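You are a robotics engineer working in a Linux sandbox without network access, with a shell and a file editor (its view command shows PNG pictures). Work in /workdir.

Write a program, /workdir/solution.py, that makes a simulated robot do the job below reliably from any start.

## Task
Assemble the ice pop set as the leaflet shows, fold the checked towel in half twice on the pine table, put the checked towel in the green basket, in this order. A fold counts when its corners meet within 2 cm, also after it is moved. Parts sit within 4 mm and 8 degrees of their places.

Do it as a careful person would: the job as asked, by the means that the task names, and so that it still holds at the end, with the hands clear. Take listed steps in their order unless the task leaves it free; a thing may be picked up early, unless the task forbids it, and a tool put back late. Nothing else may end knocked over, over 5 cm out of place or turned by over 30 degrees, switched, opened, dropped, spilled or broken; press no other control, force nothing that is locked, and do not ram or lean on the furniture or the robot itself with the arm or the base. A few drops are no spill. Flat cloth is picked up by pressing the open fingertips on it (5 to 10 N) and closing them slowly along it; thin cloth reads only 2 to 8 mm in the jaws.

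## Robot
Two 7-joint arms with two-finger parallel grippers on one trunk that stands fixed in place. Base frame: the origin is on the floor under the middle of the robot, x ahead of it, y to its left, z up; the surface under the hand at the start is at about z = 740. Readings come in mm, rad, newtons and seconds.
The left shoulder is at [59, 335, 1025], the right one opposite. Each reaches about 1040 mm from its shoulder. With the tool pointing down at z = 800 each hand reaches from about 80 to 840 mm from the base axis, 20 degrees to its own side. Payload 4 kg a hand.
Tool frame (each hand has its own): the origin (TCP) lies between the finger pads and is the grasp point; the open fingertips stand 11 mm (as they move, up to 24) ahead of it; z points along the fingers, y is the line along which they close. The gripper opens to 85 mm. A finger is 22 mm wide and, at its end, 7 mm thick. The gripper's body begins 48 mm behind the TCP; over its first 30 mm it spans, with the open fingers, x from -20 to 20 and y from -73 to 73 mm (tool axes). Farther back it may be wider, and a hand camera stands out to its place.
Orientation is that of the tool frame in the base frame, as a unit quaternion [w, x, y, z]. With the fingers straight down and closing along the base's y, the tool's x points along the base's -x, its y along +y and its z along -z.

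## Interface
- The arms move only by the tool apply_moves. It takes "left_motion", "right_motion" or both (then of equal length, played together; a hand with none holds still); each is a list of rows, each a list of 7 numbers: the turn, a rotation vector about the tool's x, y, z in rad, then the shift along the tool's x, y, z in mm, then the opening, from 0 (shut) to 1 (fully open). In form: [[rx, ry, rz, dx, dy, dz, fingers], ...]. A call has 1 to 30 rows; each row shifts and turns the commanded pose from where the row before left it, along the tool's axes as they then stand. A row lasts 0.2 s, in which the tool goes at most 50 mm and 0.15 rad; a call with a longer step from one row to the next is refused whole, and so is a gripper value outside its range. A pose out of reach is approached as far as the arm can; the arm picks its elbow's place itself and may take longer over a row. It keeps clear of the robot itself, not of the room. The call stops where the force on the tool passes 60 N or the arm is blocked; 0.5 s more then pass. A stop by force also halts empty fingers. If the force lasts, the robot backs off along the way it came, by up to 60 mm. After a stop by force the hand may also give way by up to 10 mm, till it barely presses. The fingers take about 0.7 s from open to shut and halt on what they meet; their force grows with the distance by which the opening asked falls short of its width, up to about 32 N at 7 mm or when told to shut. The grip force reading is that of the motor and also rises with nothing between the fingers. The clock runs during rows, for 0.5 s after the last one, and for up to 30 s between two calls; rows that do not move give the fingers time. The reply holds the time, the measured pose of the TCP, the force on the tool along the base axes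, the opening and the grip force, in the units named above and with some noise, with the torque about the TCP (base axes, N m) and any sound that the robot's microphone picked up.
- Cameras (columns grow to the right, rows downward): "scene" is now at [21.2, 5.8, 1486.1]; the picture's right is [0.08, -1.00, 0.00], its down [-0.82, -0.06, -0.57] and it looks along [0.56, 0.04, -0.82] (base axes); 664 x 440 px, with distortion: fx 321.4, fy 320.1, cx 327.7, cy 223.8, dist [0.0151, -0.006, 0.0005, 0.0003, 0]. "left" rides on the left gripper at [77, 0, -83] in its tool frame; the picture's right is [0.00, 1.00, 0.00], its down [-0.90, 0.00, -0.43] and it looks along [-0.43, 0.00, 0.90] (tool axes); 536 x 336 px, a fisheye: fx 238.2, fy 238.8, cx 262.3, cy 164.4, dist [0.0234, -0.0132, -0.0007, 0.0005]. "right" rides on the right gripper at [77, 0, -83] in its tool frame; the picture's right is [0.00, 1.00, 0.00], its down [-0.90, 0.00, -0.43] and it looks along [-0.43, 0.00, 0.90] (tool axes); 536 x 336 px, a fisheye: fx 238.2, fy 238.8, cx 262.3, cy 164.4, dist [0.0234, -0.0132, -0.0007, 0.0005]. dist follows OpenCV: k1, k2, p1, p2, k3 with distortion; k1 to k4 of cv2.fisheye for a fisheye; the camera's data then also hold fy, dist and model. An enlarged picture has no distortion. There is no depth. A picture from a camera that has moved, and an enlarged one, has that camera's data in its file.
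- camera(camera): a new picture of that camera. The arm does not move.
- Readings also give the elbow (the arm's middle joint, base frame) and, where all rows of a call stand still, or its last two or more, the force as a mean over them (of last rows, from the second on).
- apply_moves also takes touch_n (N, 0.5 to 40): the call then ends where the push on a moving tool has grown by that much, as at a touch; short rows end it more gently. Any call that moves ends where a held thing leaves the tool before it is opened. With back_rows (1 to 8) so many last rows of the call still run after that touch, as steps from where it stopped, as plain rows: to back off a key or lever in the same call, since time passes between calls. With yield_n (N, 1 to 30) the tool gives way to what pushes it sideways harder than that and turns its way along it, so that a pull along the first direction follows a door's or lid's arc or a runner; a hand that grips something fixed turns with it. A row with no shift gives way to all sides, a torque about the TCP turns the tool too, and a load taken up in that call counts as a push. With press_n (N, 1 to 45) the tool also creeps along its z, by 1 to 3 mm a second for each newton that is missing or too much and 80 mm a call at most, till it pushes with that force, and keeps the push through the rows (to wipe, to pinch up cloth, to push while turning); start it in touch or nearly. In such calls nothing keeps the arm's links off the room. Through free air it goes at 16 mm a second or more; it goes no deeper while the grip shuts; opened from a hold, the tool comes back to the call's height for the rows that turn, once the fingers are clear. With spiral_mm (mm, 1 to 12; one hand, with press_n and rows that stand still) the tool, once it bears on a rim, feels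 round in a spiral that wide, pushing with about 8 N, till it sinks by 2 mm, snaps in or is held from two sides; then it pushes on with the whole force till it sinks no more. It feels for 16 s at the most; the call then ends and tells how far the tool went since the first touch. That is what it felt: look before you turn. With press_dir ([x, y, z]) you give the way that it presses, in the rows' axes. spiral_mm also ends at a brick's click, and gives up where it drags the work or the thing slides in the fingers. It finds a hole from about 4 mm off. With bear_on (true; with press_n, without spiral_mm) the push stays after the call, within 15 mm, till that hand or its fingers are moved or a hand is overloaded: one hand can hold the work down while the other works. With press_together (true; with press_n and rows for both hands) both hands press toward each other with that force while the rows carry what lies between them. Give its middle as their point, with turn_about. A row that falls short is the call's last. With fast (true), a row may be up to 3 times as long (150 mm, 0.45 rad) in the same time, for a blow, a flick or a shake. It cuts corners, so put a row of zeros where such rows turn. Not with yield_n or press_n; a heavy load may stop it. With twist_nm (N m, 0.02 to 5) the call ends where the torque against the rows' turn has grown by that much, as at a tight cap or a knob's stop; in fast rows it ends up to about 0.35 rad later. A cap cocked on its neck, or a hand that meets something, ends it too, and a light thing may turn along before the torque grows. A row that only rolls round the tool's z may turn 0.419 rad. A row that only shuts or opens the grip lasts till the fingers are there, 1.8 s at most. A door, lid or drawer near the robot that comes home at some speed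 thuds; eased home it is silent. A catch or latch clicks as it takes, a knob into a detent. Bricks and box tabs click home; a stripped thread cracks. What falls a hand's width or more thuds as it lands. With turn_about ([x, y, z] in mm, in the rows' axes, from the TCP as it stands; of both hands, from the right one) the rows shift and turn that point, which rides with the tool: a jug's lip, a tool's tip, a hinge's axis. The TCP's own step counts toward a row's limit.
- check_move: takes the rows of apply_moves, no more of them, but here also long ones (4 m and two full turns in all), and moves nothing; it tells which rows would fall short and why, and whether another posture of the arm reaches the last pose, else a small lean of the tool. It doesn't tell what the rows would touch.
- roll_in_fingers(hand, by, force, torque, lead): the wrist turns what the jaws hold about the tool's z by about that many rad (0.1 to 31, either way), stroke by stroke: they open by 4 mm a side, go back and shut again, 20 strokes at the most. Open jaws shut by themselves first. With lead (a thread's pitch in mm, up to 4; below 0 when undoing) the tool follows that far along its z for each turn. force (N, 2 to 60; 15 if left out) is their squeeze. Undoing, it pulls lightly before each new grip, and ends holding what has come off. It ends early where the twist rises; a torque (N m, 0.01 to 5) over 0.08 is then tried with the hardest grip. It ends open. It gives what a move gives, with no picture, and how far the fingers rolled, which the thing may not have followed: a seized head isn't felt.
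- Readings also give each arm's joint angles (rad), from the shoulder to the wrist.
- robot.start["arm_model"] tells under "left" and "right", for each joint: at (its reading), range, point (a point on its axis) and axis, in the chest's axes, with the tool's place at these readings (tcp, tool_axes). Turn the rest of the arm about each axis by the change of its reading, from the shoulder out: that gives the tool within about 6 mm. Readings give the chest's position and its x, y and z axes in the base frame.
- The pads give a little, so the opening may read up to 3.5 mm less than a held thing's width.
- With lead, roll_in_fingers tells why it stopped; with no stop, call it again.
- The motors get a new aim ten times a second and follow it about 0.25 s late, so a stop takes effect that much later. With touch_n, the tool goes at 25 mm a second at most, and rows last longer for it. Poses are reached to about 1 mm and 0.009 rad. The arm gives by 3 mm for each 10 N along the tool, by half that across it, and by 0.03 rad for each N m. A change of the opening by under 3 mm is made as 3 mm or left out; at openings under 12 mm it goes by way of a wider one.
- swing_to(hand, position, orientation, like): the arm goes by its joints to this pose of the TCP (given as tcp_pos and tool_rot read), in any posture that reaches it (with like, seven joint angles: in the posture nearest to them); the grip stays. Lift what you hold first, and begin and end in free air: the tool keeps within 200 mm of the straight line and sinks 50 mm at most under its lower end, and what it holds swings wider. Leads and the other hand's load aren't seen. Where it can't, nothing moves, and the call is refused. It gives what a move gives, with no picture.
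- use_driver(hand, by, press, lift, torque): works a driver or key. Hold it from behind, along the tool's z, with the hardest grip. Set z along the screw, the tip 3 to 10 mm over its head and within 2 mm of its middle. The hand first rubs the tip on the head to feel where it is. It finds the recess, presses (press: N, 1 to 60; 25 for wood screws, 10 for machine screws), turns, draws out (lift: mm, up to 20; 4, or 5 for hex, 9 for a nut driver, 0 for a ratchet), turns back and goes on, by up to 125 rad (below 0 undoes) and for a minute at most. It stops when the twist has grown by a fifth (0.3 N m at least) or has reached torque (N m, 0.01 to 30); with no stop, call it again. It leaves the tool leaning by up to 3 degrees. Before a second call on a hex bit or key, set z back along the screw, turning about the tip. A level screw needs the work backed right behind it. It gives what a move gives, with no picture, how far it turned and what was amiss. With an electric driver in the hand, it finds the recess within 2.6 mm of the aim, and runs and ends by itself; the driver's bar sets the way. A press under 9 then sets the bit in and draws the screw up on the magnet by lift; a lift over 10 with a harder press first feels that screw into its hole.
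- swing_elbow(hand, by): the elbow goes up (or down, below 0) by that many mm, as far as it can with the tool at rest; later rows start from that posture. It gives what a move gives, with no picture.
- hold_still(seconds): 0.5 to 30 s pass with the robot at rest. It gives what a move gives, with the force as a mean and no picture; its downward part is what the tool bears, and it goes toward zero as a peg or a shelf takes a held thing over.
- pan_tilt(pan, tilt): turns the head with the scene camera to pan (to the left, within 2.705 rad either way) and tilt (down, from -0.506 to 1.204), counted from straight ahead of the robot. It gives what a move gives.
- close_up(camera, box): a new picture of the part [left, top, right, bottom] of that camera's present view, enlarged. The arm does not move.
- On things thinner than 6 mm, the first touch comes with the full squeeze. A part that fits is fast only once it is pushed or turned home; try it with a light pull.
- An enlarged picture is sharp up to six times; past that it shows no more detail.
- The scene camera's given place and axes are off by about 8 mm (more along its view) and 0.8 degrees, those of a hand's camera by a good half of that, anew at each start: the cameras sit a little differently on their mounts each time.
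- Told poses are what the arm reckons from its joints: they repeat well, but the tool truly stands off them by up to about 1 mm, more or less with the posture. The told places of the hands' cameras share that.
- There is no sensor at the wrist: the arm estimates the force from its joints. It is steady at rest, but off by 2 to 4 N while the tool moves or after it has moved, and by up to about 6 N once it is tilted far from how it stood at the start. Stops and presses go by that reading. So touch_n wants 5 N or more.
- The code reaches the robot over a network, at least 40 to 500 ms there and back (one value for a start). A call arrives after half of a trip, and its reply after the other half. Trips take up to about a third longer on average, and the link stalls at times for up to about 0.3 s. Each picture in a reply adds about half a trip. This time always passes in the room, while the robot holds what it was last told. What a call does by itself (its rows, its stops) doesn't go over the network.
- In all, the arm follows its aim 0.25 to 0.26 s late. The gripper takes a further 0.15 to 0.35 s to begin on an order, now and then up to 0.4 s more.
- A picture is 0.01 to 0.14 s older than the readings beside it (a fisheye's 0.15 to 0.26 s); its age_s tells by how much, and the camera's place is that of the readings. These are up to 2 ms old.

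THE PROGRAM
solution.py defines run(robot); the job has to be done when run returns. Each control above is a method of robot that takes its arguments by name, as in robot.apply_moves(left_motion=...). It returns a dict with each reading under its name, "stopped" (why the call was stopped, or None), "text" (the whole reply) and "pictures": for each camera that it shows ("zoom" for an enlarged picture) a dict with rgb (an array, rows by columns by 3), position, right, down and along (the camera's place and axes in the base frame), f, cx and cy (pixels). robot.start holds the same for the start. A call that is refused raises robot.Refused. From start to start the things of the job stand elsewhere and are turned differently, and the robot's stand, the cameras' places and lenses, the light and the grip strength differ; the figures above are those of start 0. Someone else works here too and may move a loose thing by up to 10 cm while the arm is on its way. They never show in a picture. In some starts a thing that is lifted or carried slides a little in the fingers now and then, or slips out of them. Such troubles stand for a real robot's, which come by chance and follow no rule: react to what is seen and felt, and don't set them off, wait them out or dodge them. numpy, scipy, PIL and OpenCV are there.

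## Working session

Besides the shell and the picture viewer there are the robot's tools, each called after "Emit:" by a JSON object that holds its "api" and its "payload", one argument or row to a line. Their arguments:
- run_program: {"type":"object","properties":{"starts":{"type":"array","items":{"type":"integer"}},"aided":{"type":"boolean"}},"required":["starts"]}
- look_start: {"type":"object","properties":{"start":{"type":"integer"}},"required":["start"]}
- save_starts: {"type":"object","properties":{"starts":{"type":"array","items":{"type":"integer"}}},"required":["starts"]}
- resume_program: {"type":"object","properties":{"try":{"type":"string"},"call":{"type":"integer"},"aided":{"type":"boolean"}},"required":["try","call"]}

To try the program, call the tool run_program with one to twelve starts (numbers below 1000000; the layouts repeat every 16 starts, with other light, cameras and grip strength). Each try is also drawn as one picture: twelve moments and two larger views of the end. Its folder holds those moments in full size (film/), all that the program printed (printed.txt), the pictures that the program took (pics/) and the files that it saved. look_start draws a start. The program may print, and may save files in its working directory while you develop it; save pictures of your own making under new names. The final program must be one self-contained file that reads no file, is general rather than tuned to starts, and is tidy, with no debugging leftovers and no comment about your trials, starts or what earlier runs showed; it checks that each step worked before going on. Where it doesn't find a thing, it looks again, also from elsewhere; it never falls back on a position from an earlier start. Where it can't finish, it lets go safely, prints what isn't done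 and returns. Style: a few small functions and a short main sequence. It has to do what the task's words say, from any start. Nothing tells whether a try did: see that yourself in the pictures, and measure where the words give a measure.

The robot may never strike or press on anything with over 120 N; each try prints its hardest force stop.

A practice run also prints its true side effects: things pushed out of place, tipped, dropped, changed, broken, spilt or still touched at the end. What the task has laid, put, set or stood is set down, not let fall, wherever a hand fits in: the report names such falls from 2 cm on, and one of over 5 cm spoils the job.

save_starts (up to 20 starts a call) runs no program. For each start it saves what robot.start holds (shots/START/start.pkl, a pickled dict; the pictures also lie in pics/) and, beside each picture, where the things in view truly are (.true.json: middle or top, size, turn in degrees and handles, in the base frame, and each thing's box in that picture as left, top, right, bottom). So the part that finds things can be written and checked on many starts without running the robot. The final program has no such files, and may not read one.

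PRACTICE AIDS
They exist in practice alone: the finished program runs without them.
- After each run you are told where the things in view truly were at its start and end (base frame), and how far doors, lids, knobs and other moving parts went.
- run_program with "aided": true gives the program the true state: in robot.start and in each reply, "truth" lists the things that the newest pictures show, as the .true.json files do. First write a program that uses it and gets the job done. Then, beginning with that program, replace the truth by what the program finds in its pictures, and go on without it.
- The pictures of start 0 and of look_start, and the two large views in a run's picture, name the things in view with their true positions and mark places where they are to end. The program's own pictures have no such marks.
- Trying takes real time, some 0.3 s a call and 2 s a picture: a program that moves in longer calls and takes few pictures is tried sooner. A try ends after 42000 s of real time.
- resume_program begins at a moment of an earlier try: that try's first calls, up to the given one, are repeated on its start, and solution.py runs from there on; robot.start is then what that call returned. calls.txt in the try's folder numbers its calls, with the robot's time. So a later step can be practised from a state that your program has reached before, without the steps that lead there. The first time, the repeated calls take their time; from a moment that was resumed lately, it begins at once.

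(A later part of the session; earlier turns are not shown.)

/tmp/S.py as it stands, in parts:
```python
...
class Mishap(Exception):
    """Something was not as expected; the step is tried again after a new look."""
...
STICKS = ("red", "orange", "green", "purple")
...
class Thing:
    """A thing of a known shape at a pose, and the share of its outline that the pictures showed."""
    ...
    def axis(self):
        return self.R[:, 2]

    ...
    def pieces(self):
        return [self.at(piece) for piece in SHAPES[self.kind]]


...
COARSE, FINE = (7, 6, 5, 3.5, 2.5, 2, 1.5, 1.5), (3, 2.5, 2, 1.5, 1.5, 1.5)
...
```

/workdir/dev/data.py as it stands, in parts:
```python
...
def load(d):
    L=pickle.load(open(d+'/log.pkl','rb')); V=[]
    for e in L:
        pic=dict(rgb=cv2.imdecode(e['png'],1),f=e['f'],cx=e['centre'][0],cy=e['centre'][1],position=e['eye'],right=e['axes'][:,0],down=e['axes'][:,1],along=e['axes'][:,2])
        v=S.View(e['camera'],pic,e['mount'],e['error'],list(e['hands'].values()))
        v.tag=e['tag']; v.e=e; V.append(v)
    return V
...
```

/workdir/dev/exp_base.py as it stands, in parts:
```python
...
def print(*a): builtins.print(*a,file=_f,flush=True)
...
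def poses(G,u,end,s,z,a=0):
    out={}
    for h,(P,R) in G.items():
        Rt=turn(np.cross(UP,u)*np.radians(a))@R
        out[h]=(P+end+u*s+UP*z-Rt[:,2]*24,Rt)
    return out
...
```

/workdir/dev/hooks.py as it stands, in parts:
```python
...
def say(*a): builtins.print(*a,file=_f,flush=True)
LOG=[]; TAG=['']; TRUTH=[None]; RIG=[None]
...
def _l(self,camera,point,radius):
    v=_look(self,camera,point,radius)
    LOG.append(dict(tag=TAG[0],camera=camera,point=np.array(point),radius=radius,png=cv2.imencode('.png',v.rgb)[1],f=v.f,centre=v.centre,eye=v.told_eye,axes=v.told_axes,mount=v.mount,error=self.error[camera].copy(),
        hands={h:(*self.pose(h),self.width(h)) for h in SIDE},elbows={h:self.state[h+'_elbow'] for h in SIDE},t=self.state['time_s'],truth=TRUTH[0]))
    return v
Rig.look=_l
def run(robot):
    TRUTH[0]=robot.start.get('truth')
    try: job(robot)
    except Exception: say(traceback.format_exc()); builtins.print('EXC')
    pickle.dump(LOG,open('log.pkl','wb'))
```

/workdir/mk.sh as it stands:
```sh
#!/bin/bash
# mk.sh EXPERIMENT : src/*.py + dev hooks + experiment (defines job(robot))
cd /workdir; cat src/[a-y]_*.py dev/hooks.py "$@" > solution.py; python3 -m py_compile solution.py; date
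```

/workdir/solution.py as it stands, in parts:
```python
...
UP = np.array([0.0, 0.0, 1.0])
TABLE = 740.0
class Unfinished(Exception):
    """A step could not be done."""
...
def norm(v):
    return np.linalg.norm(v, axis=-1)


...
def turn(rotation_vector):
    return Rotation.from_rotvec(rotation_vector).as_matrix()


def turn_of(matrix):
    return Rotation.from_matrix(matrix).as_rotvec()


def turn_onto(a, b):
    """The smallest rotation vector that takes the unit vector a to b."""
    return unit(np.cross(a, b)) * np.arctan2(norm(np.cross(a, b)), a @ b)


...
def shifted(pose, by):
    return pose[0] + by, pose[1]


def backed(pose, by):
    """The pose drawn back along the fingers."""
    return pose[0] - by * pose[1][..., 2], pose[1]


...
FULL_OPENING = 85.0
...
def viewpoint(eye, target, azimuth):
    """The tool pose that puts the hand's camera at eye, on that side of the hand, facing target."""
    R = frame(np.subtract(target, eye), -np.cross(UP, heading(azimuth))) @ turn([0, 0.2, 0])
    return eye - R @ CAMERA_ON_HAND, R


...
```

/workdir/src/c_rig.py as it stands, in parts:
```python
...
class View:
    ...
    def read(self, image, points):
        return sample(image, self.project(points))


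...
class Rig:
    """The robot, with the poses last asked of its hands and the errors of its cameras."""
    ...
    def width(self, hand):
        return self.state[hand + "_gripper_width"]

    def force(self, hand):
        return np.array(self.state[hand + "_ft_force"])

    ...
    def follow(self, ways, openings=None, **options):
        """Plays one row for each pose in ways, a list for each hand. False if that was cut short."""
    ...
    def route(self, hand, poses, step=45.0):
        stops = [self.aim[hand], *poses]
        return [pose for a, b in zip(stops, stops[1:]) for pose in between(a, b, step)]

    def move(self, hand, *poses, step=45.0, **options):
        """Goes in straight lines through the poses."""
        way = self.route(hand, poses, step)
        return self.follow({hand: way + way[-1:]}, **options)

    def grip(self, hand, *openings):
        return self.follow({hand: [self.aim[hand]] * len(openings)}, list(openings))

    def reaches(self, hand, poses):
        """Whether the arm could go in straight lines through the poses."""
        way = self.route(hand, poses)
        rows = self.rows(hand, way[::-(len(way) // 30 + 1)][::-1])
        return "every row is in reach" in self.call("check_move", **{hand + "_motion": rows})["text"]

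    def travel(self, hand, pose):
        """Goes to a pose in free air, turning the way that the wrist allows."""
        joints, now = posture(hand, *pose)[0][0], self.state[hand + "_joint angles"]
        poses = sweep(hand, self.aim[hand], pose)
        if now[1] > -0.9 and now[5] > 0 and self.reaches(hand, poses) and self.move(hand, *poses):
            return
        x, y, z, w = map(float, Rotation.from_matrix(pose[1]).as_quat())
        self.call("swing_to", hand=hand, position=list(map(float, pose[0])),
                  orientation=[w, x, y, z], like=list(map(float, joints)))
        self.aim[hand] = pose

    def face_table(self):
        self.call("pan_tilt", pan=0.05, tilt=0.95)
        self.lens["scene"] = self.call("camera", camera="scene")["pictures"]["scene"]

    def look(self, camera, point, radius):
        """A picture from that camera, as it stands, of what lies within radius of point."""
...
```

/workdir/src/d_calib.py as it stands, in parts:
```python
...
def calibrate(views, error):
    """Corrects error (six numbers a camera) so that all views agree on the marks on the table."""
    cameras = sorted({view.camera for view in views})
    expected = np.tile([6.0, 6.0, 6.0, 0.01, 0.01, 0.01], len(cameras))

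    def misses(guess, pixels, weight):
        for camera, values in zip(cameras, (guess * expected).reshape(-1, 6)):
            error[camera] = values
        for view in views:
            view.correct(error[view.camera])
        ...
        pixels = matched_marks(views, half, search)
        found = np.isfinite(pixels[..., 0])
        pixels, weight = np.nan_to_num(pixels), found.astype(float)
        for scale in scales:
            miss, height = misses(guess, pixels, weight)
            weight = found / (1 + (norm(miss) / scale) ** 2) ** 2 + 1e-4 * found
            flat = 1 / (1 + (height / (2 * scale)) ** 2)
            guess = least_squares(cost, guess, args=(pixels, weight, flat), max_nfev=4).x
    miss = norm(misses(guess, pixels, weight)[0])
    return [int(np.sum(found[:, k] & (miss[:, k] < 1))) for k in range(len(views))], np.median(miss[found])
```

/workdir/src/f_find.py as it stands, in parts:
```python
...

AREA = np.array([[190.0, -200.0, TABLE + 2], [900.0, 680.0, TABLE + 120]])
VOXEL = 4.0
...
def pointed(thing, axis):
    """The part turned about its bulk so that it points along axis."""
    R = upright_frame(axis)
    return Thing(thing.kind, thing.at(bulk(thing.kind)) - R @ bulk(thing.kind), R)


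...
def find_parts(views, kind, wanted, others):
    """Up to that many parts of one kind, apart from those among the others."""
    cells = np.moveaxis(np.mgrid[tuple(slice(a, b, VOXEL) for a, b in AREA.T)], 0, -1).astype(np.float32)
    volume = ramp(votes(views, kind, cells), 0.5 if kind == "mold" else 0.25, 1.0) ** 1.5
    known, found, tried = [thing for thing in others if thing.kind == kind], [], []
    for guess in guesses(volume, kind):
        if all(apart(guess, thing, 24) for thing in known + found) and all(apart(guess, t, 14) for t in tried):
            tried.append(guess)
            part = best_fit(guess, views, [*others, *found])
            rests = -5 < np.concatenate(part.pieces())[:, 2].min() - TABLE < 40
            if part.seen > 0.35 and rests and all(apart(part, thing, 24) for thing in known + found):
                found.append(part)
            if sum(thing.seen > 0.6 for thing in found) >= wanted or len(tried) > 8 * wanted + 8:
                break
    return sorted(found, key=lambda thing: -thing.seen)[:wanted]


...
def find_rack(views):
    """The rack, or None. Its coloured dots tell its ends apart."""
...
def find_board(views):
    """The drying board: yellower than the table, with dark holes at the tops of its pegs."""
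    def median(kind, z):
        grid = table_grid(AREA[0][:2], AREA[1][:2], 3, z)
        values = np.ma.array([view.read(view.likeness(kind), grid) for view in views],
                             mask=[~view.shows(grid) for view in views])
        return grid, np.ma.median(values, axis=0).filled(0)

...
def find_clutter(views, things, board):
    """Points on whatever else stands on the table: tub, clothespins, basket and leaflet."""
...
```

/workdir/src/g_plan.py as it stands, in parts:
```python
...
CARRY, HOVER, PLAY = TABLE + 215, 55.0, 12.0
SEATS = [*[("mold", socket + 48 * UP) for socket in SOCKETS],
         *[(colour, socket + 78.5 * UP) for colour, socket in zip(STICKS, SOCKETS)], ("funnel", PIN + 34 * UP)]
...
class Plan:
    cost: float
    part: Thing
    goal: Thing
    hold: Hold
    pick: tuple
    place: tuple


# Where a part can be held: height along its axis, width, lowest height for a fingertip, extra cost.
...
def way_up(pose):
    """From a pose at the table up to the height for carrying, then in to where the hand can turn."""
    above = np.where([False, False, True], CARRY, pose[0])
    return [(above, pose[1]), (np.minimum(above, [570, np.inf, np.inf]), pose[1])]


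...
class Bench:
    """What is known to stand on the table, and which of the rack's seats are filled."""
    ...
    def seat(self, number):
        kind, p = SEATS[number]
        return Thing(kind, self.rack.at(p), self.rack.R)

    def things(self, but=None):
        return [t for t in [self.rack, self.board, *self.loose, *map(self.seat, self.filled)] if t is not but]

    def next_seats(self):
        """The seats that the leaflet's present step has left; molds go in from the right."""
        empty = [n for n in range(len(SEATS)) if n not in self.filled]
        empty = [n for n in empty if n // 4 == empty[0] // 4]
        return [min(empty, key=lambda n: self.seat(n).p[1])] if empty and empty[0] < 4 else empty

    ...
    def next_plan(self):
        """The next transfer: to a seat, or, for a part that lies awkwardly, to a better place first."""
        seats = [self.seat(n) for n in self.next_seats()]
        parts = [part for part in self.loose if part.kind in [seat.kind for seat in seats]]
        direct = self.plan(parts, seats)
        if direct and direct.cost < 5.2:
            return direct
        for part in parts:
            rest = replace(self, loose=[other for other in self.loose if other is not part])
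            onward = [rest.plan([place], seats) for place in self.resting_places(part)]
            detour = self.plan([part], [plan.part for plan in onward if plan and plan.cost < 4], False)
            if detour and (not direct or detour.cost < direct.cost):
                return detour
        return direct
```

```bash
cd /workdir; python3 - <<'E'
s=open('src/c_rig.py').read()
old=s[s.index('    def move(self'):s.index('    def reaches(')]
new='''    def move(self, hand, *poses, step=45.0, **options):
        """Goes in straight lines through the poses. False if that was cut short."""
        way = self.route(hand, poses, step)
        return self.follow({hand: way + way[-1:]}, **options)

    def go(self, hand, *poses, **options):
        if not self.move(hand, *poses, **options):
            raise Mishap(f"the {hand} hand was stopped ({self.state['stopped'] or 'out of reach'})")

    def grip(self, hand, *openings):
        return self.follow({hand: [self.aim[hand]] * len(openings)}, list(openings))

'''
s=s.replace(old,new)
s=s.replace('''self.reaches(hand, poses) and self.move(hand, *poses):
            return
''','''self.reaches(hand, poses):
            return self.go(hand, *poses)
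''')
open('src/c_rig.py','w').write(s)
s=open('src/d_calib.py').read()
s=s.replace('''    miss = norm(misses(guess, pixels, weight)[0])
    return [int(np.sum(found[:, k] & (miss[:, k] < 1))) for k in range(len(views))], np.median(miss[found])
''','''    return np.median(norm(misses(guess, pixels, weight)[0])[found])
''').replace('''so that all views agree on the marks on the table."""''','''so that the views agree on the marks on the table.

    Returns by how much they typically still miss each other.
    """''')
open('src/d_calib.py','w').write(s)
s=open('src/f_find.py').read()
s=s.replace("TABLE + 120]])","TABLE + 150]])")
s=s.replace('''            rests = -5 < np.concatenate(part.pieces())[:, 2].min() - TABLE < 40
''','''            on_rack = any(t.kind == "rack" and norm((t.p - part.p)[:2]) < 130 for t in others)
            rests = -5 < np.concatenate(part.pieces())[:, 2].min() - TABLE < (100 if on_rack else 40)
''')
open('src/f_find.py','w').write(s)
s=open('src/g_plan.py').read()
s=s.replace('''    place: tuple
''','''    place: tuple
    seat: int = None
''')
open('src/g_plan.py','w').write(s)
E
cat > src/h_assemble.py <<'E'


# ---------------------------------------------------------------- assembling the ice pop set

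PARTS_AREA, TOWEL_AREA = np.array([520.0, 280.0, TABLE + 10]), np.array([450.0, -170.0, TABLE])
PARTS_EYES = [((350, 300, 1170), 140), ((520, 560, 1170), 90), ((660, 300, 1150), 0),
              ((520, 30, 1160), -90), ((500, 280, 1180), -30)]
TOWEL_EYES = [((300, -330, 1130), -150), ((450, -430, 1130), -90), ((620, -200, 1130), 0), ((450, 20, 1130), 90)]


def look_from(rig, hand, eye, azimuth, target, radius):
    rig.travel(hand, viewpoint(np.array(eye, float), target, np.radians(azimuth)))
    return rig.look(hand, target, radius)


def survey(rig):
    """Pictures of the parts from all round; the left hand stays out of the head's picture."""
    views = [look_from(rig, "left", *eye, PARTS_AREA, 400) for eye in PARTS_EYES[:2]]
    views.append(rig.look("scene", PARTS_AREA, 380))
    return views + [look_from(rig, "left", *eye, PARTS_AREA, 400) for eye in PARTS_EYES[2:]]


def first_survey(rig):
    """Looks over the whole table, corrects the cameras and leaves the right hand watching the parts."""
    rig.face_table()
    look_from(rig, "left", *PARTS_EYES[0], PARTS_AREA, 400)
    extra = [look_from(rig, "right", *eye, TOWEL_AREA, 330) for eye in TOWEL_EYES]
    extra.append(look_from(rig, "right", (400, -400, 1180), -90, PARTS_AREA, 400))
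    extra.append(rig.look("scene", TOWEL_AREA, 260))
    views = survey(rig)
    extra.append(look_from(rig, "left", (470, 170, 1120), 45, TOWEL_AREA + [0, 170, 0], 300))
    if calibrate(views + extra, rig.error) > 1:
        raise Mishap("the cameras disagree")
    return views


def deviation(a, b):
    """How far apart two poses of a part are, in mm and rad."""
    return norm(a.p - b.p), norm(turn_onto(a.axis, b.axis))


def is_seated(seat, views, others):
    part = fit(seat, views, others, COARSE[2:])
    distance, angle = deviation(part, seat)
    return part.seen > 0.3 and distance < 3.8 and angle < 0.13


def take_stock(views):
    """The bench as these pictures show it."""
    rack = find_rack(views)
    if not rack:
        raise Mishap("the rack was not seen")
    bench = Bench(rack, find_board(views), None, [], [])
    for number in range(len(SEATS)):
        if is_seated(bench.seat(number), views, bench.things()):
            bench.filled.append(number)
    for kind in (*STICKS, "funnel", "mold"):
        wanted = sum(SEATS[n][0] == kind for n in range(len(SEATS)) if n not in bench.filled)
        if wanted:
            bench.loose += find_parts(views, kind, wanted, bench.things())
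    bench.clutter = find_clutter(views, [t for t in bench.things() if t is not bench.board], bench.board)
    return bench


def close_ups(rig, point, radius=65):
    return [rig.look(camera, point, radius) for camera in ("left", "right", "scene")]


def measure(views, guesses, others):
    """The best fit from these guesses; a mold is also tried end for end."""
    part = max((fit(guess, views, others) for guess in guesses), key=lambda thing: thing.seen)
    fits = [part, pointed(part, -part.axis)] if part.kind == "mold" else [part]
    return max((fit(guess, views, others, FINE) for guess in fits), key=lambda thing: thing.seen)


def carried(pose, part, goal):
    """The tool's pose after the least motion that takes the part to the goal."""
    R = turn(turn_onto(part.axis, goal.axis))
    return goal.p + R @ (pose[0] - part.p), R @ pose[1]


def cross_to(rig, pose):
    """Takes the left hand up, over the table and down to the pose."""
    if rig.aim["left"][0][2] < CARRY + 1:
        rig.go("left", *way_up(rig.aim["left"]))
    above, inward = way_up(pose)
    rig.travel("left", inward)
    rig.go("left", above, pose)


def check_hold(rig, hold):
    if not -5 < rig.width("left") - hold.width < 2.5:
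        raise Mishap("the part is not in the fingers")


def pick_up(rig, bench, plan):
    """Takes the plan's part. False if, seen from close by, it lies otherwise than was planned for."""
    rig.opening["left"] = plan.hold.width + PLAY
    cross_to(rig, backed(plan.pick, HOVER))
    part = measure(close_ups(rig, plan.part.p), [plan.part], bench.things(but=plan.part))
    if part.seen < 0.35:
        raise Mishap(f"the {part.kind} part is no longer there")
    bench.loose.remove(plan.part)
    distance, angle = deviation(part, plan.part)
    if distance > 5 or angle > 0.15:
        bench.loose.append(part)
        return False
    pose = carried(plan.pick, plan.part, part)
    rig.go("left", backed(pose, 35))
    rig.go("left", pose, touch_n=8)
    rig.grip("left", *[max(plan.hold.width - (4 if part.kind == "mold" else 9), 0)] * 2)
    check_hold(rig, plan.hold)
    rig.go("left", shifted(pose, 55 * (part.axis if part.axis[2] > 0.9 else UP)), step=14)
    return True


def held_part(rig, kind, hold, others):
    """The part as it really sits in the fingers, and the hold that this amounts to."""
    check_hold(rig, hold)
    p, R = rig.pose("left")
    pads = p + R[:, 2] * 15
    expected = Thing(kind, p - R @ hold.R.T @ hold.p, R @ hold.R.T)
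    swings = [turn(R[:, 1] * angle) for angle in (0, -0.25, 0.25)]
    guesses = [Thing(kind, pads + S @ (expected.p - pads) - UP * drop, S @ expected.R)
               for S in swings for drop in (0, 10)]
    part = measure(close_ups(rig, expected.p), guesses, others)
    if part.seen < 0.3:
        raise Mishap("the part in the fingers was not seen")
    return part, replace(hold, p=(p - part.p) @ part.R, R=part.R.T @ R)


def lower(rig, pose, depth):
    """Lowers the held part by feel. False if it was held up short of the pose."""
    rig.go("left", shifted(pose, UP * (depth + 8)))
    rig.move("left", shifted(pose, -UP), touch_n=8)
    return rig.pose("left")[0][2] - pose[0][2] < 2.5


def let_go(rig, hold):
    rig.grip("left", *[hold.width + PLAY] * 2)
    rig.go("left", backed(rig.aim["left"], HOVER), step=20)


def put_down(rig, bench, plan):
    """Brings the held part to the plan's goal, aiming by what the cameras show."""
    kind, hold, goal = plan.part.kind, plan.hold, plan.goal
    depth = 0 if plan.seat is None else {"mold": 28, "funnel": 43}.get(kind, 54)
    cross_to(rig, shifted(plan.place, UP * 95))
    for _ in range(6):
        if plan.seat is not None:
            bench.rack = fit(bench.rack, close_ups(rig, bench.rack.p + 20 * UP, 140),
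                             bench.things(but=bench.rack)[1:], COARSE[2:])
            if bench.rack.seen < 0.25:
                raise Mishap("the rack is no longer there")
            goal = bench.seat(plan.seat)
        part, hold = held_part(rig, kind, hold, bench.things())
        pose = carried(rig.aim["left"], part, goal)
        distance, angle = deviation(part, replace(goal, p=goal.p + UP * 95))
        if distance < 4 and angle < 0.07 and lower(rig, pose, depth):
            let_go(rig, hold)
            return goal
        rig.go("left", shifted(pose, UP * 95), step=25)
    raise Mishap("the part would not go in")


def transfer(rig, bench):
    """Moves the next part, and notes where it then is."""
    plan = bench.next_plan()
    if not plan:
        raise Mishap("no part for the next step was found or could be gripped")
    if not pick_up(rig, bench, plan):
        return
    goal = put_down(rig, bench, plan)
    views = close_ups(rig, goal.p)
    if plan.seat is None:
        bench.loose.append(measure(views, [goal], bench.things()))
    elif is_seated(goal, views, bench.things()):
        bench.filled.append(plan.seat)
    else:
        raise Mishap(f"the {goal.kind} part does not sit right")


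def withdraw(rig):
    """Brings the left hand clear of the table, empty."""
    if rig.aim["left"][0][2] < CARRY - 1:
        rig.grip("left", *[min(rig.width("left") + PLAY, FULL_OPENING)] * 2)
        rig.move("left", backed(rig.aim["left"], 30), step=15)
        rig.move("left", *way_up(rig.aim["left"]))


def assemble(rig):
    bench, calibrated = None, False
    for _ in range(30):
        try:
            if not bench:
                bench = take_stock(survey(rig) if calibrated else first_survey(rig))
                calibrated = True
            if not bench.next_seats():
                return
            transfer(rig, bench)
        except Mishap as mishap:
            print("Looking again:", mishap)
            withdraw(rig)
            bench = None
    raise Unfinished("the ice pop set is not assembled")
E
python3 - <<'E'
s=open('/workdir/src/g_plan.py').read()
s=s.replace('''        seats = [self.seat(n) for n in self.next_seats()]
''','''        numbers = self.next_seats()
        seats = [self.seat(n) for n in numbers]
''').replace('''        if direct and direct.cost < 5.2:
            return direct
''','''        if direct:
            direct.seat = numbers[seats.index(direct.goal)]
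            if direct.cost < 5.2:
                return direct
''')
open('/workdir/src/g_plan.py','w').write(s)
s=open('/workdir/dev/hooks.py').read()
s=s[:s.index('def run(robot)')]+'''def now(): return RIG[0].state['time_s']
def desc(t):
    if t is None: return 'None'
    T=[u for u in TRUTH[0] or [] if t.kind in u['name'] and ('stick' in u['name'])==(t.kind in STICKS) and 'centre' in u]; e=''
    if T:
        u=min(T,key=lambda u:norm(t.p-u['centre'])); d=t.p-u['centre']+(25.5*UP if t.kind=='rack' else 0); e=f" e{d[0]:.1f},{d[1]:.1f},{d[2]:.1f} T{u.get('tilt',0):.0f}"
    return f"{t.kind[:3]} {t.p[0]:.0f},{t.p[1]:.0f},{t.p[2]:.0f} t{np.degrees(np.arccos(np.clip(t.axis[2],-1,1))):.0f} s{t.seen*100:.0f}"+e
def wrap(name,show=None):
    f=globals()[name]
    def g(*a,**k):
        old=TAG[0]; TAG[0]=name; n=len(LOG)
        try: r=f(*a,**k)
        except Mishap as e:
            if not getattr(e,'said',0): say(f'{now():.0f} !! MISHAP in',name,e); e.said=1
            raise
        finally: TAG[0]=old
        if show:
            s=show(r,*a,**k)
            if s: say(f'{now():.0f} #{len(LOG)}',name,s)
        return r
    globals()[name]=g
FITS=[]
_fit=fit
def fit(thing,views,others=(),reaches=COARSE):
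    r=_fit(thing,views,others,reaches); FITS.append(r); del FITS[:-4]; return r
deg=lambda R:np.degrees(np.arccos(-R[2,2]))
BENCH=[]
def _stock(b,views):
    BENCH.append((len(LOG),[(t.kind,t.p,t.R,t.seen) for t in [b.rack,b.board,*b.loose]],list(b.filled),b.clutter.astype(np.float32)))
    return f"filled {b.filled} "+' | '.join(desc(t) for t in [b.rack,*b.loose])
wrap('calibrate',lambda r,*a:f'{r:.2f}'); wrap('survey'); wrap('first_survey'); wrap('take_stock',_stock)
wrap('measure',lambda r,*a:desc(r)+(f' ends {FITS[-2].seen:.2f}/{FITS[-1].seen:.2f}' if r.kind=='mold' else ''))
wrap('is_seated',lambda r,s,v,o:(f"{r} {desc(FITS[-1])} dev {deviation(FITS[-1],s)[0]:.1f}" if len(v)==3 or FITS[-1].seen>.15 else ''))
wrap('pick_up',lambda r,rig,b,p:f"{r} {p.part.kind} seat {p.seat} c{p.cost:.1f} {deg(p.pick[1]):.0f}>{deg(p.place[1]):.0f} w{p.hold.width:.0f}:{rig.width('left')} g{rig.state['left_grip_force']}")
wrap('held_part',lambda r,rig,k,h,o:f"slid {r[1].p-h.p} {np.degrees(turn_of(h.R.T@r[1].R)).round()}")
wrap('lower',lambda r,rig,pose,d:f"{r} d{rig.pose('left')[0]-pose[0]} F{rig.force('left')}")
wrap('put_down',lambda r,rig,b,p:desc(b.rack)); wrap('transfer'); wrap('withdraw')
def run(robot):
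    TRUTH[0]=robot.start.get('truth')
    try: job(robot)
    except Exception: say(traceback.format_exc()); builtins.print('EXC')
    say('END',now())
    pickle.dump(LOG,open('log.pkl','wb')); pickle.dump(BENCH,open('bench.pkl','wb'))
'''
s=s.replace("png=cv2.imencode('.png',v.rgb)[1]","png=cv2.imencode('.jpg',v.rgb[...,::-1],[cv2.IMWRITE_JPEG_QUALITY,97,cv2.IMWRITE_JPEG_SAMPLING_FACTOR,cv2.IMWRITE_JPEG_SAMPLING_FACTOR_444])[1],jpg=True")
s=s.replace("error=self.error[camera].copy(),","error=self.error[camera].copy(),").replace("    pickle.dump(LOG,open('log.pkl','wb')); ","    pickle.dump(RIG[0].error,open('err.pkl','wb')); pickle.dump(LOG,open('log.pkl','wb')); ")
open('/workdir/dev/hooks.py','w').write(s)
s=open('/workdir/dev/data.py').read()
s=s.replace("rgb=cv2.imdecode(e['png'],1),","rgb=np.ascontiguousarray(cv2.imdecode(e['png'],1)[...,::-1 if e.get('jpg') else 1]),")
open('/workdir/dev/data.py','w').write(s)
E
cat > dev/s2.py <<'E'
def job(robot):
    rig=Rig(robot)
    assemble(rig)
    cross_to(rig,viewpoint(np.array([520.,560,1170]),PARTS_AREA,1.57)); rig.look('scene',PARTS_AREA,300)
E
sed -i 's/for _ in range(30):\n        try/XX/' src/h_assemble.py; ./mk.sh dev/s2.py; sed -i 's/^    for _ in range(30):$/    for _ in range(13):/' solution.py; python3 -m pyflakes solution.py 2>/dev/null | head; df -h . | tail -1; du -sh runs
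```

```text
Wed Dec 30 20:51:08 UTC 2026
/dev/vda        252G  2.3G   79G   3% /
889M	runs
```

Emit:
{"api": "run_program", "payload": {
  "starts": [32,35,36,39,41,45],
  "aided": true
}}

```text
start 32: the program ran to its end; ended at 322 s after 304 calls; force stops 0; side effects: none; picture: runs/011_start32/film.png
truly, at the start (base frame, mm): ice pop rack middle [349.0, 328.0, 765.0], turned -87.0 degrees; ice pop mold middle [440.0, 379.0, 790.0], turned 166.0 degrees; red pop stick middle [599.0, 382.0, 784.0], turned -156.0 degrees; ice pop mold middle [541.0, 519.0, 781.0], turned 151.0 degrees; orange pop stick middle [619.0, 504.0, 784.0], turned -91.0 degrees; ice pop mold middle [565.0, 309.0, 790.0], turned -104.0 degrees; green pop stick middle [642.0, 214.0, 784.0], turned 94.0 degrees; ice pop mold middle [572.0, 192.0, 756.0], turned 174.0 degrees; purple pop stick middle [404.0, 508.0, 784.0], turned -136.0 degrees; small yellow funnel middle [485.0, 279.0, 776.0], turned -14.0 degrees; checked towel middle [419.0, -76.0, 741.0], its own corners [[246.0, 158.0, 741.0], [285.0, -331.0, 744.0], [591.0, -312.0, 741.0], [560.0, 180.0, 741.0]], 98% lying open; pine table top [660.0, 555.0, 740.0], turned 90.0 degrees; towel basket top [848.0, 31.0, 744.0], turned -93.0 degrees; drying board middle [500.0, 370.0, 771.0], turned -90.0 degrees; white clothespin middle [430.0, 595.0, 748.0], turned -87.0 degrees; green clothespin middle [370.0, 595.0, 748.0], turned -95.0 degrees
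truly, at the end (base frame, mm): ice pop rack middle [348.0, 329.0, 765.0], turned -87.0 degrees; ice pop mold middle [354.0, 334.0, 788.0], turned 167.0 degrees; red pop stick middle [348.0, 426.0, 818.0], turned -101.0 degrees; ice pop mold middle [351.0, 380.0, 788.0], turned -156.0 degrees; orange pop stick middle [351.0, 380.0, 818.0], turned -110.0 degrees; ice pop mold middle [356.0, 288.0, 788.0], turned -154.0 degrees; green pop stick middle [353.0, 335.0, 818.0], turned 44.0 degrees; ice pop mold middle [348.0, 425.0, 788.0], turned 135.0 degrees; purple pop stick middle [355.0, 288.0, 818.0], turned -127.0 degrees; small yellow funnel middle [359.0, 237.0, 774.0], turned 32.0 degrees; checked towel middle [419.0, -76.0, 741.0], its own corners [[246.0, 158.0, 741.0], [285.0, -331.0, 744.0], [591.0, -312.0, 741.0], [560.0, 180.0, 741.0]], 98% lying open; pine table top [660.0, 555.0, 740.0], turned 90.0 degrees; towel basket top [848.0, 31.0, 744.0], turned -93.0 degrees; drying board middle [500.0, 370.0, 771.0], turned -90.0 degrees; blue tub middle [547.0, 591.0, 762.0], turned -85.0 degrees; white clothespin middle [430.0, 595.0, 748.0], turned -87.0 degrees

start 35: the program ran to its end; ended at 637 s after 585 calls; force stops 0; side effects: none; picture: runs/011_start35/film.png
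truly, at the start (base frame, mm): ice pop rack middle [264.0, 204.0, 765.0], turned -91.0 degrees; ice pop mold middle [610.0, 233.0, 780.0], turned -69.0 degrees; red pop stick middle [386.0, 233.0, 769.0], turned -73.0 degrees; ice pop mold middle [460.0, 287.0, 790.0], turned 135.0 degrees; orange pop stick middle [584.0, 325.0, 784.0], turned 105.0 degrees; ice pop mold middle [378.0, 27.0, 780.0], turned 172.0 degrees; green pop stick middle [498.0, 216.0, 769.0], turned -83.0 degrees; ice pop mold middle [356.0, 365.0, 780.0], turned 13.0 degrees; purple pop stick middle [578.0, 137.0, 784.0], turned 82.0 degrees; small yellow funnel middle [371.0, 303.0, 776.0], turned -7.0 degrees; checked towel middle [376.0, -237.0, 741.0], its own corners [[225.0, 11.0, 741.0], [219.0, -479.0, 744.0], [526.0, -488.0, 741.0], [540.0, 5.0, 741.0]], 98% lying open; pine table top [610.0, 405.0, 740.0], turned 90.0 degrees; towel basket top [719.0, -198.0, 744.0], turned -92.0 degrees; drying board middle [450.0, 220.0, 771.0], turned -90.0 degrees; green basket middle [719.0, -198.0, 765.0], turned -92.0 degrees; blue tub middle [505.0, 445.0, 762.0], turned -90.0 degrees
truly, at the end (base frame, mm): ice pop rack middle [262.0, 219.0, 765.0], turned -91.0 degrees; ice pop mold middle [268.0, 224.0, 788.0], turned 149.0 degrees; red pop stick middle [271.0, 315.0, 818.0], turned 17.0 degrees; ice pop mold middle [271.0, 315.0, 788.0], turned 88.0 degrees; orange pop stick middle [270.0, 269.0, 818.0], turned 51.0 degrees; ice pop mold middle [268.0, 177.0, 788.0], turned 96.0 degrees; green pop stick middle [269.0, 223.0, 818.0], turned -173.0 degrees; ice pop mold middle [270.0, 269.0, 788.0], turned -59.0 degrees; purple pop stick middle [267.0, 178.0, 818.0], turned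 6.0 degrees; small yellow funnel middle [266.0, 126.0, 774.0], turned -101.0 degrees; checked towel middle [376.0, -237.0, 741.0], its own corners [[225.0, 11.0, 741.0], [219.0, -479.0, 744.0], [526.0, -488.0, 741.0], [540.0, 5.0, 741.0]], 98% lying open; pine table top [610.0, 405.0, 740.0], turned 90.0 degrees; towel basket top [719.0, -198.0, 744.0], turned -92.0 degrees; drying board middle [450.0, 220.0, 771.0], turned -90.0 degrees; blue tub middle [505.0, 445.0, 762.0], turned -90.0 degrees; white clothespin middle [380.0, 445.0, 748.0], turned -87.0 degrees
Looking again: the mold part does not sit right
Looking again: the part would not go in
Looking again: the mold part does not sit right
Looking again: the part would not go in
Looking again: the part would not go in
Looking again: the rack was not seen
Looking again: the rack was not seen
EXC

start 36: the program ran to its end; ended at 473 s after 402 calls; force stops 0; side effects: none; picture: runs/011_start36/film.png
truly, at the start (base frame, mm): ice pop rack middle [359.0, 257.0, 765.0], turned -74.0 degrees; ice pop mold middle [476.0, 132.0, 790.0], turned 108.0 degrees; red pop stick middle [622.0, 189.0, 798.0], turned -90.0 degrees; ice pop mold middle [545.0, 140.0, 790.0], turned -105.0 degrees; orange pop stick middle [622.0, 313.0, 798.0], turned -90.0 degrees; ice pop mold middle [459.0, 251.0, 790.0], turned 4.0 degrees; green pop stick middle [684.0, 250.0, 784.0], turned -167.0 degrees; ice pop mold middle [651.0, 34.0, 780.0], turned -34.0 degrees; purple pop stick middle [694.0, 158.0, 784.0], turned 6.0 degrees; small yellow funnel middle [489.0, 313.0, 776.0], turned -21.0 degrees; checked towel middle [489.0, -232.0, 741.0], its own corners [[343.0, 19.0, 741.0], [327.0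, -471.0, 744.0], [634.0, -486.0, 741.0], [657.0, 7.0, 741.0]], 97% lying open; pine table top [710.0, 405.0, 740.0], turned 90.0 degrees; towel basket top [849.0, -189.0, 744.0], turned -69.0 degrees; drying board middle [550.0, 220.0, 771.0], turned -90.0 degrees; white clothespin middle [480.0, 445.0, 748.0], turned -87.0 degrees; green clothespin middle [420.0, 445.0, 748.0], turned -95.0 degrees
truly, at the end (base frame, mm): ice pop rack middle [360.0, 259.0, 765.0], turned -74.0 degrees; ice pop mold middle [365.0, 264.0, 788.0], turned 168.0 degrees; red pop stick middle [340.0, 353.0, 818.0], turned -128.0 degrees; ice pop mold middle [376.0, 219.0, 788.0], turned -104.0 degrees; orange pop stick middle [352.0, 309.0, 818.0], turned -127.0 degrees; ice pop mold middle [353.0, 309.0, 788.0], turned -108.0 degrees; green pop stick middle [365.0, 263.0, 818.0], turned -154.0 degrees; ice pop mold middle [341.0, 353.0, 788.0], turned -145.0 degrees; purple pop stick middle [377.0, 219.0, 818.0], turned 5.0 degrees; small yellow funnel middle [390.0, 172.0, 774.0], turned -147.0 degrees; checked towel middle [489.0, -232.0, 741.0], its own corners [[343.0, 19.0, 741.0], [327.0, -471.0, 744.0], [634.0, -486.0, 741.0], [657.0, 7.0, 741.0]], 97% lying open; pine table top [710.0, 405.0, 740.0], turned 90.0 degrees; towel basket top [849.0, -189.0, 744.0], turned -69.0 degrees; white clothespin middle [480.0, 445.0, 748.0], turned -87.0 degrees; blue tub middle [605.0, 445.0, 762.0], turned -90.0 degrees; green clothespin middle [420.0, 445.0, 748.0], turned -95.0 degrees
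Looking again: the left hand was stopped (out of reach)
Looking again: no part for the next step was found or could be gripped

start 39: the program ran to its end; ended at 403 s after 322 calls; force stops 0; side effects: none; picture: runs/011_start39/film.png
truly, at the start (base frame, mm): ice pop rack middle [326.0, 301.0, 765.0], turned -89.0 degrees; ice pop mold middle [448.0, 324.0, 790.0], turned 123.0 degrees; red pop stick middle [516.0, 288.0, 769.0], turned 1.0 degrees; ice pop mold middle [714.0, 410.0, 780.0], turned 112.0 degrees; orange pop stick middle [376.0, 406.0, 763.0], turned -118.0 degrees; ice pop mold middle [594.0, 150.0, 780.0], turned 157.0 degrees; green pop stick middle [543.0, 382.0, 769.0], turned -25.0 degrees; ice pop mold middle [423.0, 149.0, 780.0], turned -29.0 degrees; purple pop stick middle [636.0, 234.0, 784.0], turned -21.0 degrees; small yellow funnel middle [439.0, 231.0, 776.0], turned 69.0 degrees; checked towel middle [434.0, -133.0, 741.0], its own corners [[278.0, 112.0, 741.0], [282.0, -378.0, 744.0], [589.0, -381.0, 741.0], [593.0, 112.0, 741.0]], 98% lying open; pine table top [660.0, 505.0, 740.0], turned 90.0 degrees; towel basket top [817.0, -65.0, 744.0], turned -107.0 degrees; drying board middle [500.0, 320.0, 771.0], turned -90.0 degrees; blue tub middle [555.0, 545.0, 762.0], turned -90.0 degrees; white clothespin middle [430.0, 545.0, 748.0], turned -87.0 degrees
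truly, at the end (base frame, mm): ice pop rack middle [326.0, 301.0, 765.0], turned -89.0 degrees; ice pop mold middle [331.0, 352.0, 788.0], turned 122.0 degrees; red pop stick middle [330.0, 397.0, 818.0], turned 16.0 degrees; ice pop mold middle [330.0, 397.0, 788.0], turned 45.0 degrees; orange pop stick middle [331.0, 352.0, 818.0], turned -174.0 degrees; ice pop mold middle [333.0, 260.0, 788.0], turned 105.0 degrees; green pop stick middle [331.0, 305.0, 818.0], turned 175.0 degrees; ice pop mold middle [331.0, 305.0, 788.0], turned 38.0 degrees; purple pop stick middle [332.0, 259.0, 818.0], turned -73.0 degrees; small yellow funnel middle [334.0, 209.0, 774.0], turned -36.0 degrees; checked towel middle [434.0, -133.0, 741.0], its own corners [[278.0, 112.0, 741.0], [282.0, -378.0, 744.0], [589.0, -381.0, 741.0], [593.0, 112.0, 741.0]], 98% lying open; pine table top [660.0, 505.0, 740.0], turned 90.0 degrees; towel basket top [817.0, -65.0, 744.0], turned -107.0 degrees; blue tub middle [555.0, 545.0, 762.0], turned -90.0 degrees; white clothespin middle [430.0, 545.0, 748.0], turned -87.0 degrees; drying board middle [500.0, 320.0, 771.0], turned -90.0 degrees

start 41: the program ran to its end; ended at 537 s after 382 calls; force stops 0; side effects: none; picture: runs/011_start41/film.png
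truly, at the start (base frame, mm): ice pop rack middle [297.0, 289.0, 765.0], turned -93.0 degrees; ice pop mold middle [418.0, 170.0, 790.0], turned 134.0 degrees; red pop stick middle [632.0, 144.0, 784.0], turned -145.0 degrees; ice pop mold middle [392.0, 111.0, 780.0], turned -79.0 degrees; orange pop stick middle [709.0, 358.0, 763.0], turned 111.0 degrees; ice pop mold middle [420.0, 368.0, 790.0], turned 171.0 degrees; green pop stick middle [509.0, 204.0, 769.0], turned 36.0 degrees; ice pop mold middle [648.0, 231.0, 780.0], turned 115.0 degrees; purple pop stick middle [599.0, 354.0, 763.0], turned 109.0 degrees; small yellow funnel middle [412.0, 256.0, 776.0], turned 52.0 degrees; checked towel middle [429.0, -188.0, 741.0], its own corners [[254.0, 44.0, 741.0], [296.0, -444.0, 744.0], [603.0, -423.0, 741.0], [568.0, 69.0, 741.0]], 98% lying open; pine table top [660.0, 455.0, 740.0], turned 90.0 degrees; towel basket top [768.0, -128.0, 744.0], turned -71.0 degrees; drying board middle [493.0, 279.0, 771.0], turned -89.0 degrees; blue tub middle [555.0, 495.0, 762.0], turned -90.0 degrees; white clothespin middle [430.0, 495.0, 748.0], turned -87.0 degrees
truly, at the end (base frame, mm): ice pop rack middle [297.0, 289.0, 765.0], turned -93.0 degrees; ice pop mold middle [306.0, 339.0, 788.0], turned 137.0 degrees; red pop stick middle [308.0, 385.0, 818.0], turned -179.0 degrees; ice pop mold middle [309.0, 385.0, 788.0], turned -76.0 degrees; orange pop stick middle [305.0, 340.0, 818.0], turned -15.0 degrees; ice pop mold middle [303.0, 293.0, 788.0], turned 167.0 degrees; green pop stick middle [304.0, 293.0, 818.0], turned 175.0 degrees; ice pop mold middle [300.0, 247.0, 788.0], turned 20.0 degrees; purple pop stick middle [300.0, 248.0, 818.0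], turned -144.0 degrees; small yellow funnel middle [298.0, 197.0, 774.0], turned -56.0 degrees; checked towel middle [429.0, -188.0, 741.0], its own corners [[254.0, 44.0, 741.0], [296.0, -444.0, 744.0], [603.0, -423.0, 741.0], [568.0, 69.0, 741.0]], 98% lying open; pine table top [660.0, 455.0, 740.0], turned 90.0 degrees; towel basket top [768.0, -128.0, 744.0], turned -71.0 degrees; blue tub middle [555.0, 495.0, 762.0], turned -90.0 degrees; white clothespin middle [430.0, 495.0, 748.0], turned -87.0 degrees; green clothespin middle [370.0, 495.0, 748.0], turned -95.0 degrees

start 45: the program ran to its end; ended at 408 s after 270 calls; force stops 0; side effects: none; picture: runs/011_start45/film.png
truly, at the start (base frame, mm): ice pop rack middle [319.0, 228.0, 765.0], turned 97.0 degrees; ice pop mold middle [636.0, 154.0, 780.0], turned -162.0 degrees; red pop stick middle [470.0, 138.0, 784.0], turned 71.0 degrees; ice pop mold middle [434.0, 212.0, 790.0], turned 114.0 degrees; orange pop stick middle [641.0, 259.0, 784.0], turned -93.0 degrees; ice pop mold middle [567.0, 417.0, 781.0], turned -3.0 degrees; green pop stick middle [418.0, 389.0, 759.0], turned 161.0 degrees; ice pop mold middle [415.0, 76.0, 757.0], turned 88.0 degrees; purple pop stick middle [612.0, 322.0, 784.0], turned 63.0 degrees; small yellow funnel middle [414.0, 286.0, 776.0], turned -45.0 degrees; checked towel middle [425.0, -176.0, 741.0], its own corners [[252.0, 57.0, 741.0], [291.0, -431.0, 744.0], [597.0, -412.0, 741.0], [566.0, 80.0, 741.0]], 98% lying open; pine table top [660.0, 455.0, 740.0], turned 90.0 degrees; towel basket top [801.0, -102.0, 744.0], turned -80.0 degrees; drying board middle [489.0, 265.0, 771.0], turned -91.0 degrees; blue tub middle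 [555.0, 495.0, 762.0], turned -90.0 degrees; white clothespin middle [430.0, 495.0, 748.0], turned -87.0 degrees
truly, at the end (base frame, mm): ice pop rack middle [319.0, 228.0, 765.0], turned 97.0 degrees; ice pop mold middle [324.0, 132.0, 788.0], turned -162.0 degrees; red pop stick middle [470.0, 138.0, 784.0], turned 71.0 degrees; ice pop mold middle [324.0, 207.0, 792.0], turned 162.0 degrees; orange pop stick middle [641.0, 259.0, 784.0], turned -93.0 degrees; ice pop mold middle [567.0, 417.0, 781.0], turned -3.0 degrees; green pop stick middle [418.0, 389.0, 759.0], turned 161.0 degrees; ice pop mold middle [415.0, 76.0, 757.0], turned 88.0 degrees; purple pop stick middle [612.0, 322.0, 784.0], turned 63.0 degrees; small yellow funnel middle [414.0, 286.0, 776.0], turned -45.0 degrees; checked towel middle [425.0, -176.0, 741.0], its own corners [[252.0, 57.0, 741.0], [291.0, -431.0, 744.0], [597.0, -412.0, 741.0], [566.0, 80.0, 741.0]], 98% lying open; pine table top [660.0, 455.0, 740.0], turned 90.0 degrees; towel basket top [801.0, -102.0, 744.0], turned -80.0 degrees; drying board middle [489.0, 265.0, 771.0], turned -91.0 degrees; white clothespin middle [430.0, 495.0, 748.0], turned -87.0 degrees; blue tub middle [555.0, 495.0, 762.0], turned -90.0 degrees
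Looking again: the left hand was stopped (stopped in row 14 (left hand): the arm was blocked (hand on something outside); the commanded pose is now the measured one)
Looking again: the rack was not seen
Looking again: the rack was not seen
Looking again: the rack was not seen
Looking again: the rack was not seen
Looking again: the rack was not seen
Looking again: the rack was not seen
Looking again: the rack was not seen
Looking again: the rack was not seen
Looking again: the rack was not seen
Looking again: the rack was not seen
Looking again: the rack was not seen
EXC
```

```bash
cd /workdir
cat runs/011_start32/out.txt | cut -c1-200 | head -50
```

```text
51 #14 calibrate 0.23
51 #14 take_stock filled [] rac 348,329,740 t0 s76 e-1.1,0.8,0.5 T0 | red 598,382,783 t1 s82 e-0.9,0.2,-0.9 T0 | ora 617,504,783 t1 s73 e-1.6,-0.3,-0.8 T0 | gre 641,215,783 t1 s84 e-0.6,0.9,-0.6 T0 | 
82 #17 measure mol 565,309,789 t1 s56 e0.2,0.2,-0.9 T0 ends 0.56/0.56
89 #17 pick_up True mold seat 3 c0.3 12>12 w33:33.2 g17.6
94 #23 measure mol 355,286,883 t2 s52 e-0.7,-0.6,-0.8 T1 ends 0.52/0.48
94 #23 held_part slid [ 0.1  -0.19 -0.94] [ 1.  1. -0.]
99 #23 lower True d[-0.58  0.11 -1.56] F[-0.8 -0.3  1.6]
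102 #23 put_down rac 348,328,740 t0 s54 e0.0,0.2,0.5 T0
102 #26 is_seated True mol 356,286,788 t0 s37 e-0.1,-0.7,0.2 T0 dev 0.3
107 #29 measure mol 440,379,789 t1 s50 e0.2,-0.1,-0.9 T0 ends 0.50/0.41
114 #29 pick_up True mold seat 2 c0.4 12>12 w33:33.2 g17.6
118 #35 measure mol 353,331,883 t2 s53 e0.1,-0.8,-0.8 T1 ends 0.53/0.47
118 #35 held_part slid [ 0.17 -0.86 -1.33] [-1.  2.  0.]
122 #35 lower True d[-0.35  0.13 -1.7 ] F[ 0.5 -0.1  2. ]
125 #35 put_down rac 348,328,740 t0 s56 e-0.9,0.2,0.5 T0
125 #38 is_seated True mol 354,332,787 t3 s37 e-0.5,-2.2,-1.0 T0 dev 1.2
132 #41 measure mol 540,518,781 t33 s70 e-0.9,-1.1,-0.3 T34 ends 0.70/0.58
139 #41 pick_up True mold seat 1 c1.1 33>0 w33:32.4 g17.5
144 #47 measure mol 351,377,879 t2 s46 e-0.8,-1.0,-0.9 T1 ends 0.46/0.39
144 #47 held_part slid [ 1.16 -0.76  2.92] [-0.  2. -0.]
146 #53 measure mol 353,379,882 t2 s46 e-0.1,-1.2,-1.8 T2 ends 0.46/0.41
146 #53 held_part slid [-1.31  0.14  1.26] [ 0. -2.  0.]
151 #53 lower True d[-0.54 -0.38 -2.11] F[ 0.7 -0.4  1.5]
154 #53 put_down rac 348,329,740 t0 s51 e0.3,-0.3,0.5 T0
154 #56 is_seated True mol 352,379,787 t0 s41 e-0.1,-1.0,-0.7 T0 dev 0.7
160 #59 measure mol 572,192,754 t88 s72 e0.1,0.4,-1.9 T89 ends 0.72/0.59
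167 #59 pick_up True mold seat 0 c2.6 29>60 w33:33.6 g17.6
175 #65 measure mol 349,428,881 t2 s44 e0.6,1.2,-0.5 T1 ends 0.44/0.41
175 #65 held_part slid [ 3.47 -1.55  0.15] [-0. -1.  0.]
179 #65 lower True d[ 0.4  -0.45 -1.62] F[ 1.9 -0.8  2.3]
182 #65 put_down rac 348,329,740 t0 s40 e-0.3,0.2,0.5 T0
182 #68 is_seated True mol 348,427,786 t3 s45 e0.4,1.5,-1.6 T0 dev 2.0
190 #71 measure red 598,382,783 t0 s73 e-1.0,-0.3,-0.6 T0
197 #71 pick_up True red seat 4 c0.3 1>0 w14:14.4 g21.7
202 #77 measure red 349,425,915 t1 s63 e0.2,-1.3,-1.0 T0
202 #77 held_part slid [ 0.57 -0.63 -1.82] [-0.  0. -0.]
208 #77 lower True d[-0.58 -0.2  -1.15] F[ 1.  -0.3  2.1]
211 #77 put_down rac 348,329,740 t0 s48 e-0.3,0.0,0.5 T0
211 #80 is_seated True red 349,425,817 t2 s59 e0.8,-1.0,-0.9 T0 dev 1.4
217 #83 measure ora 617,503,784 t0 s61 e-1.9,-1.0,0.2 T0
224 #83 pick_up True orange seat 5 c0.4 12>12 w14:14.4 g17.8
229 #89 measure ora 353,380,913 t1 s64 e-0.1,-1.1,-1.4 T0
229 #89 held_part slid [ 2.5  -1.1   0.07] [-1.  1.  0.]
235 #89 lower True d[-0.47 -0.89 -1.32] F[ 0.3 -0.3  1.2]
237 #89 put_down rac 348,329,740 t0 s51 e-0.3,0.1,0.5 T0
237 #92 is_seated True ora 351,379,817 t1 s54 e-0.2,-0.7,-1.1 T0 dev 1.6
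243 #95 measure gre 641,214,785 t1 s65 e-1.2,0.0,0.9 T0
250 #95 pick_up True green seat 6 c0.3 12>12 w14:14.4 g21.8
256 #101 measure gre 354,331,912 t1 s69 e-0.8,-0.5,0.2 T1
256 #101 held_part slid [ 2.66 -0.57  0.43] [ 0.  1. -0.]
```

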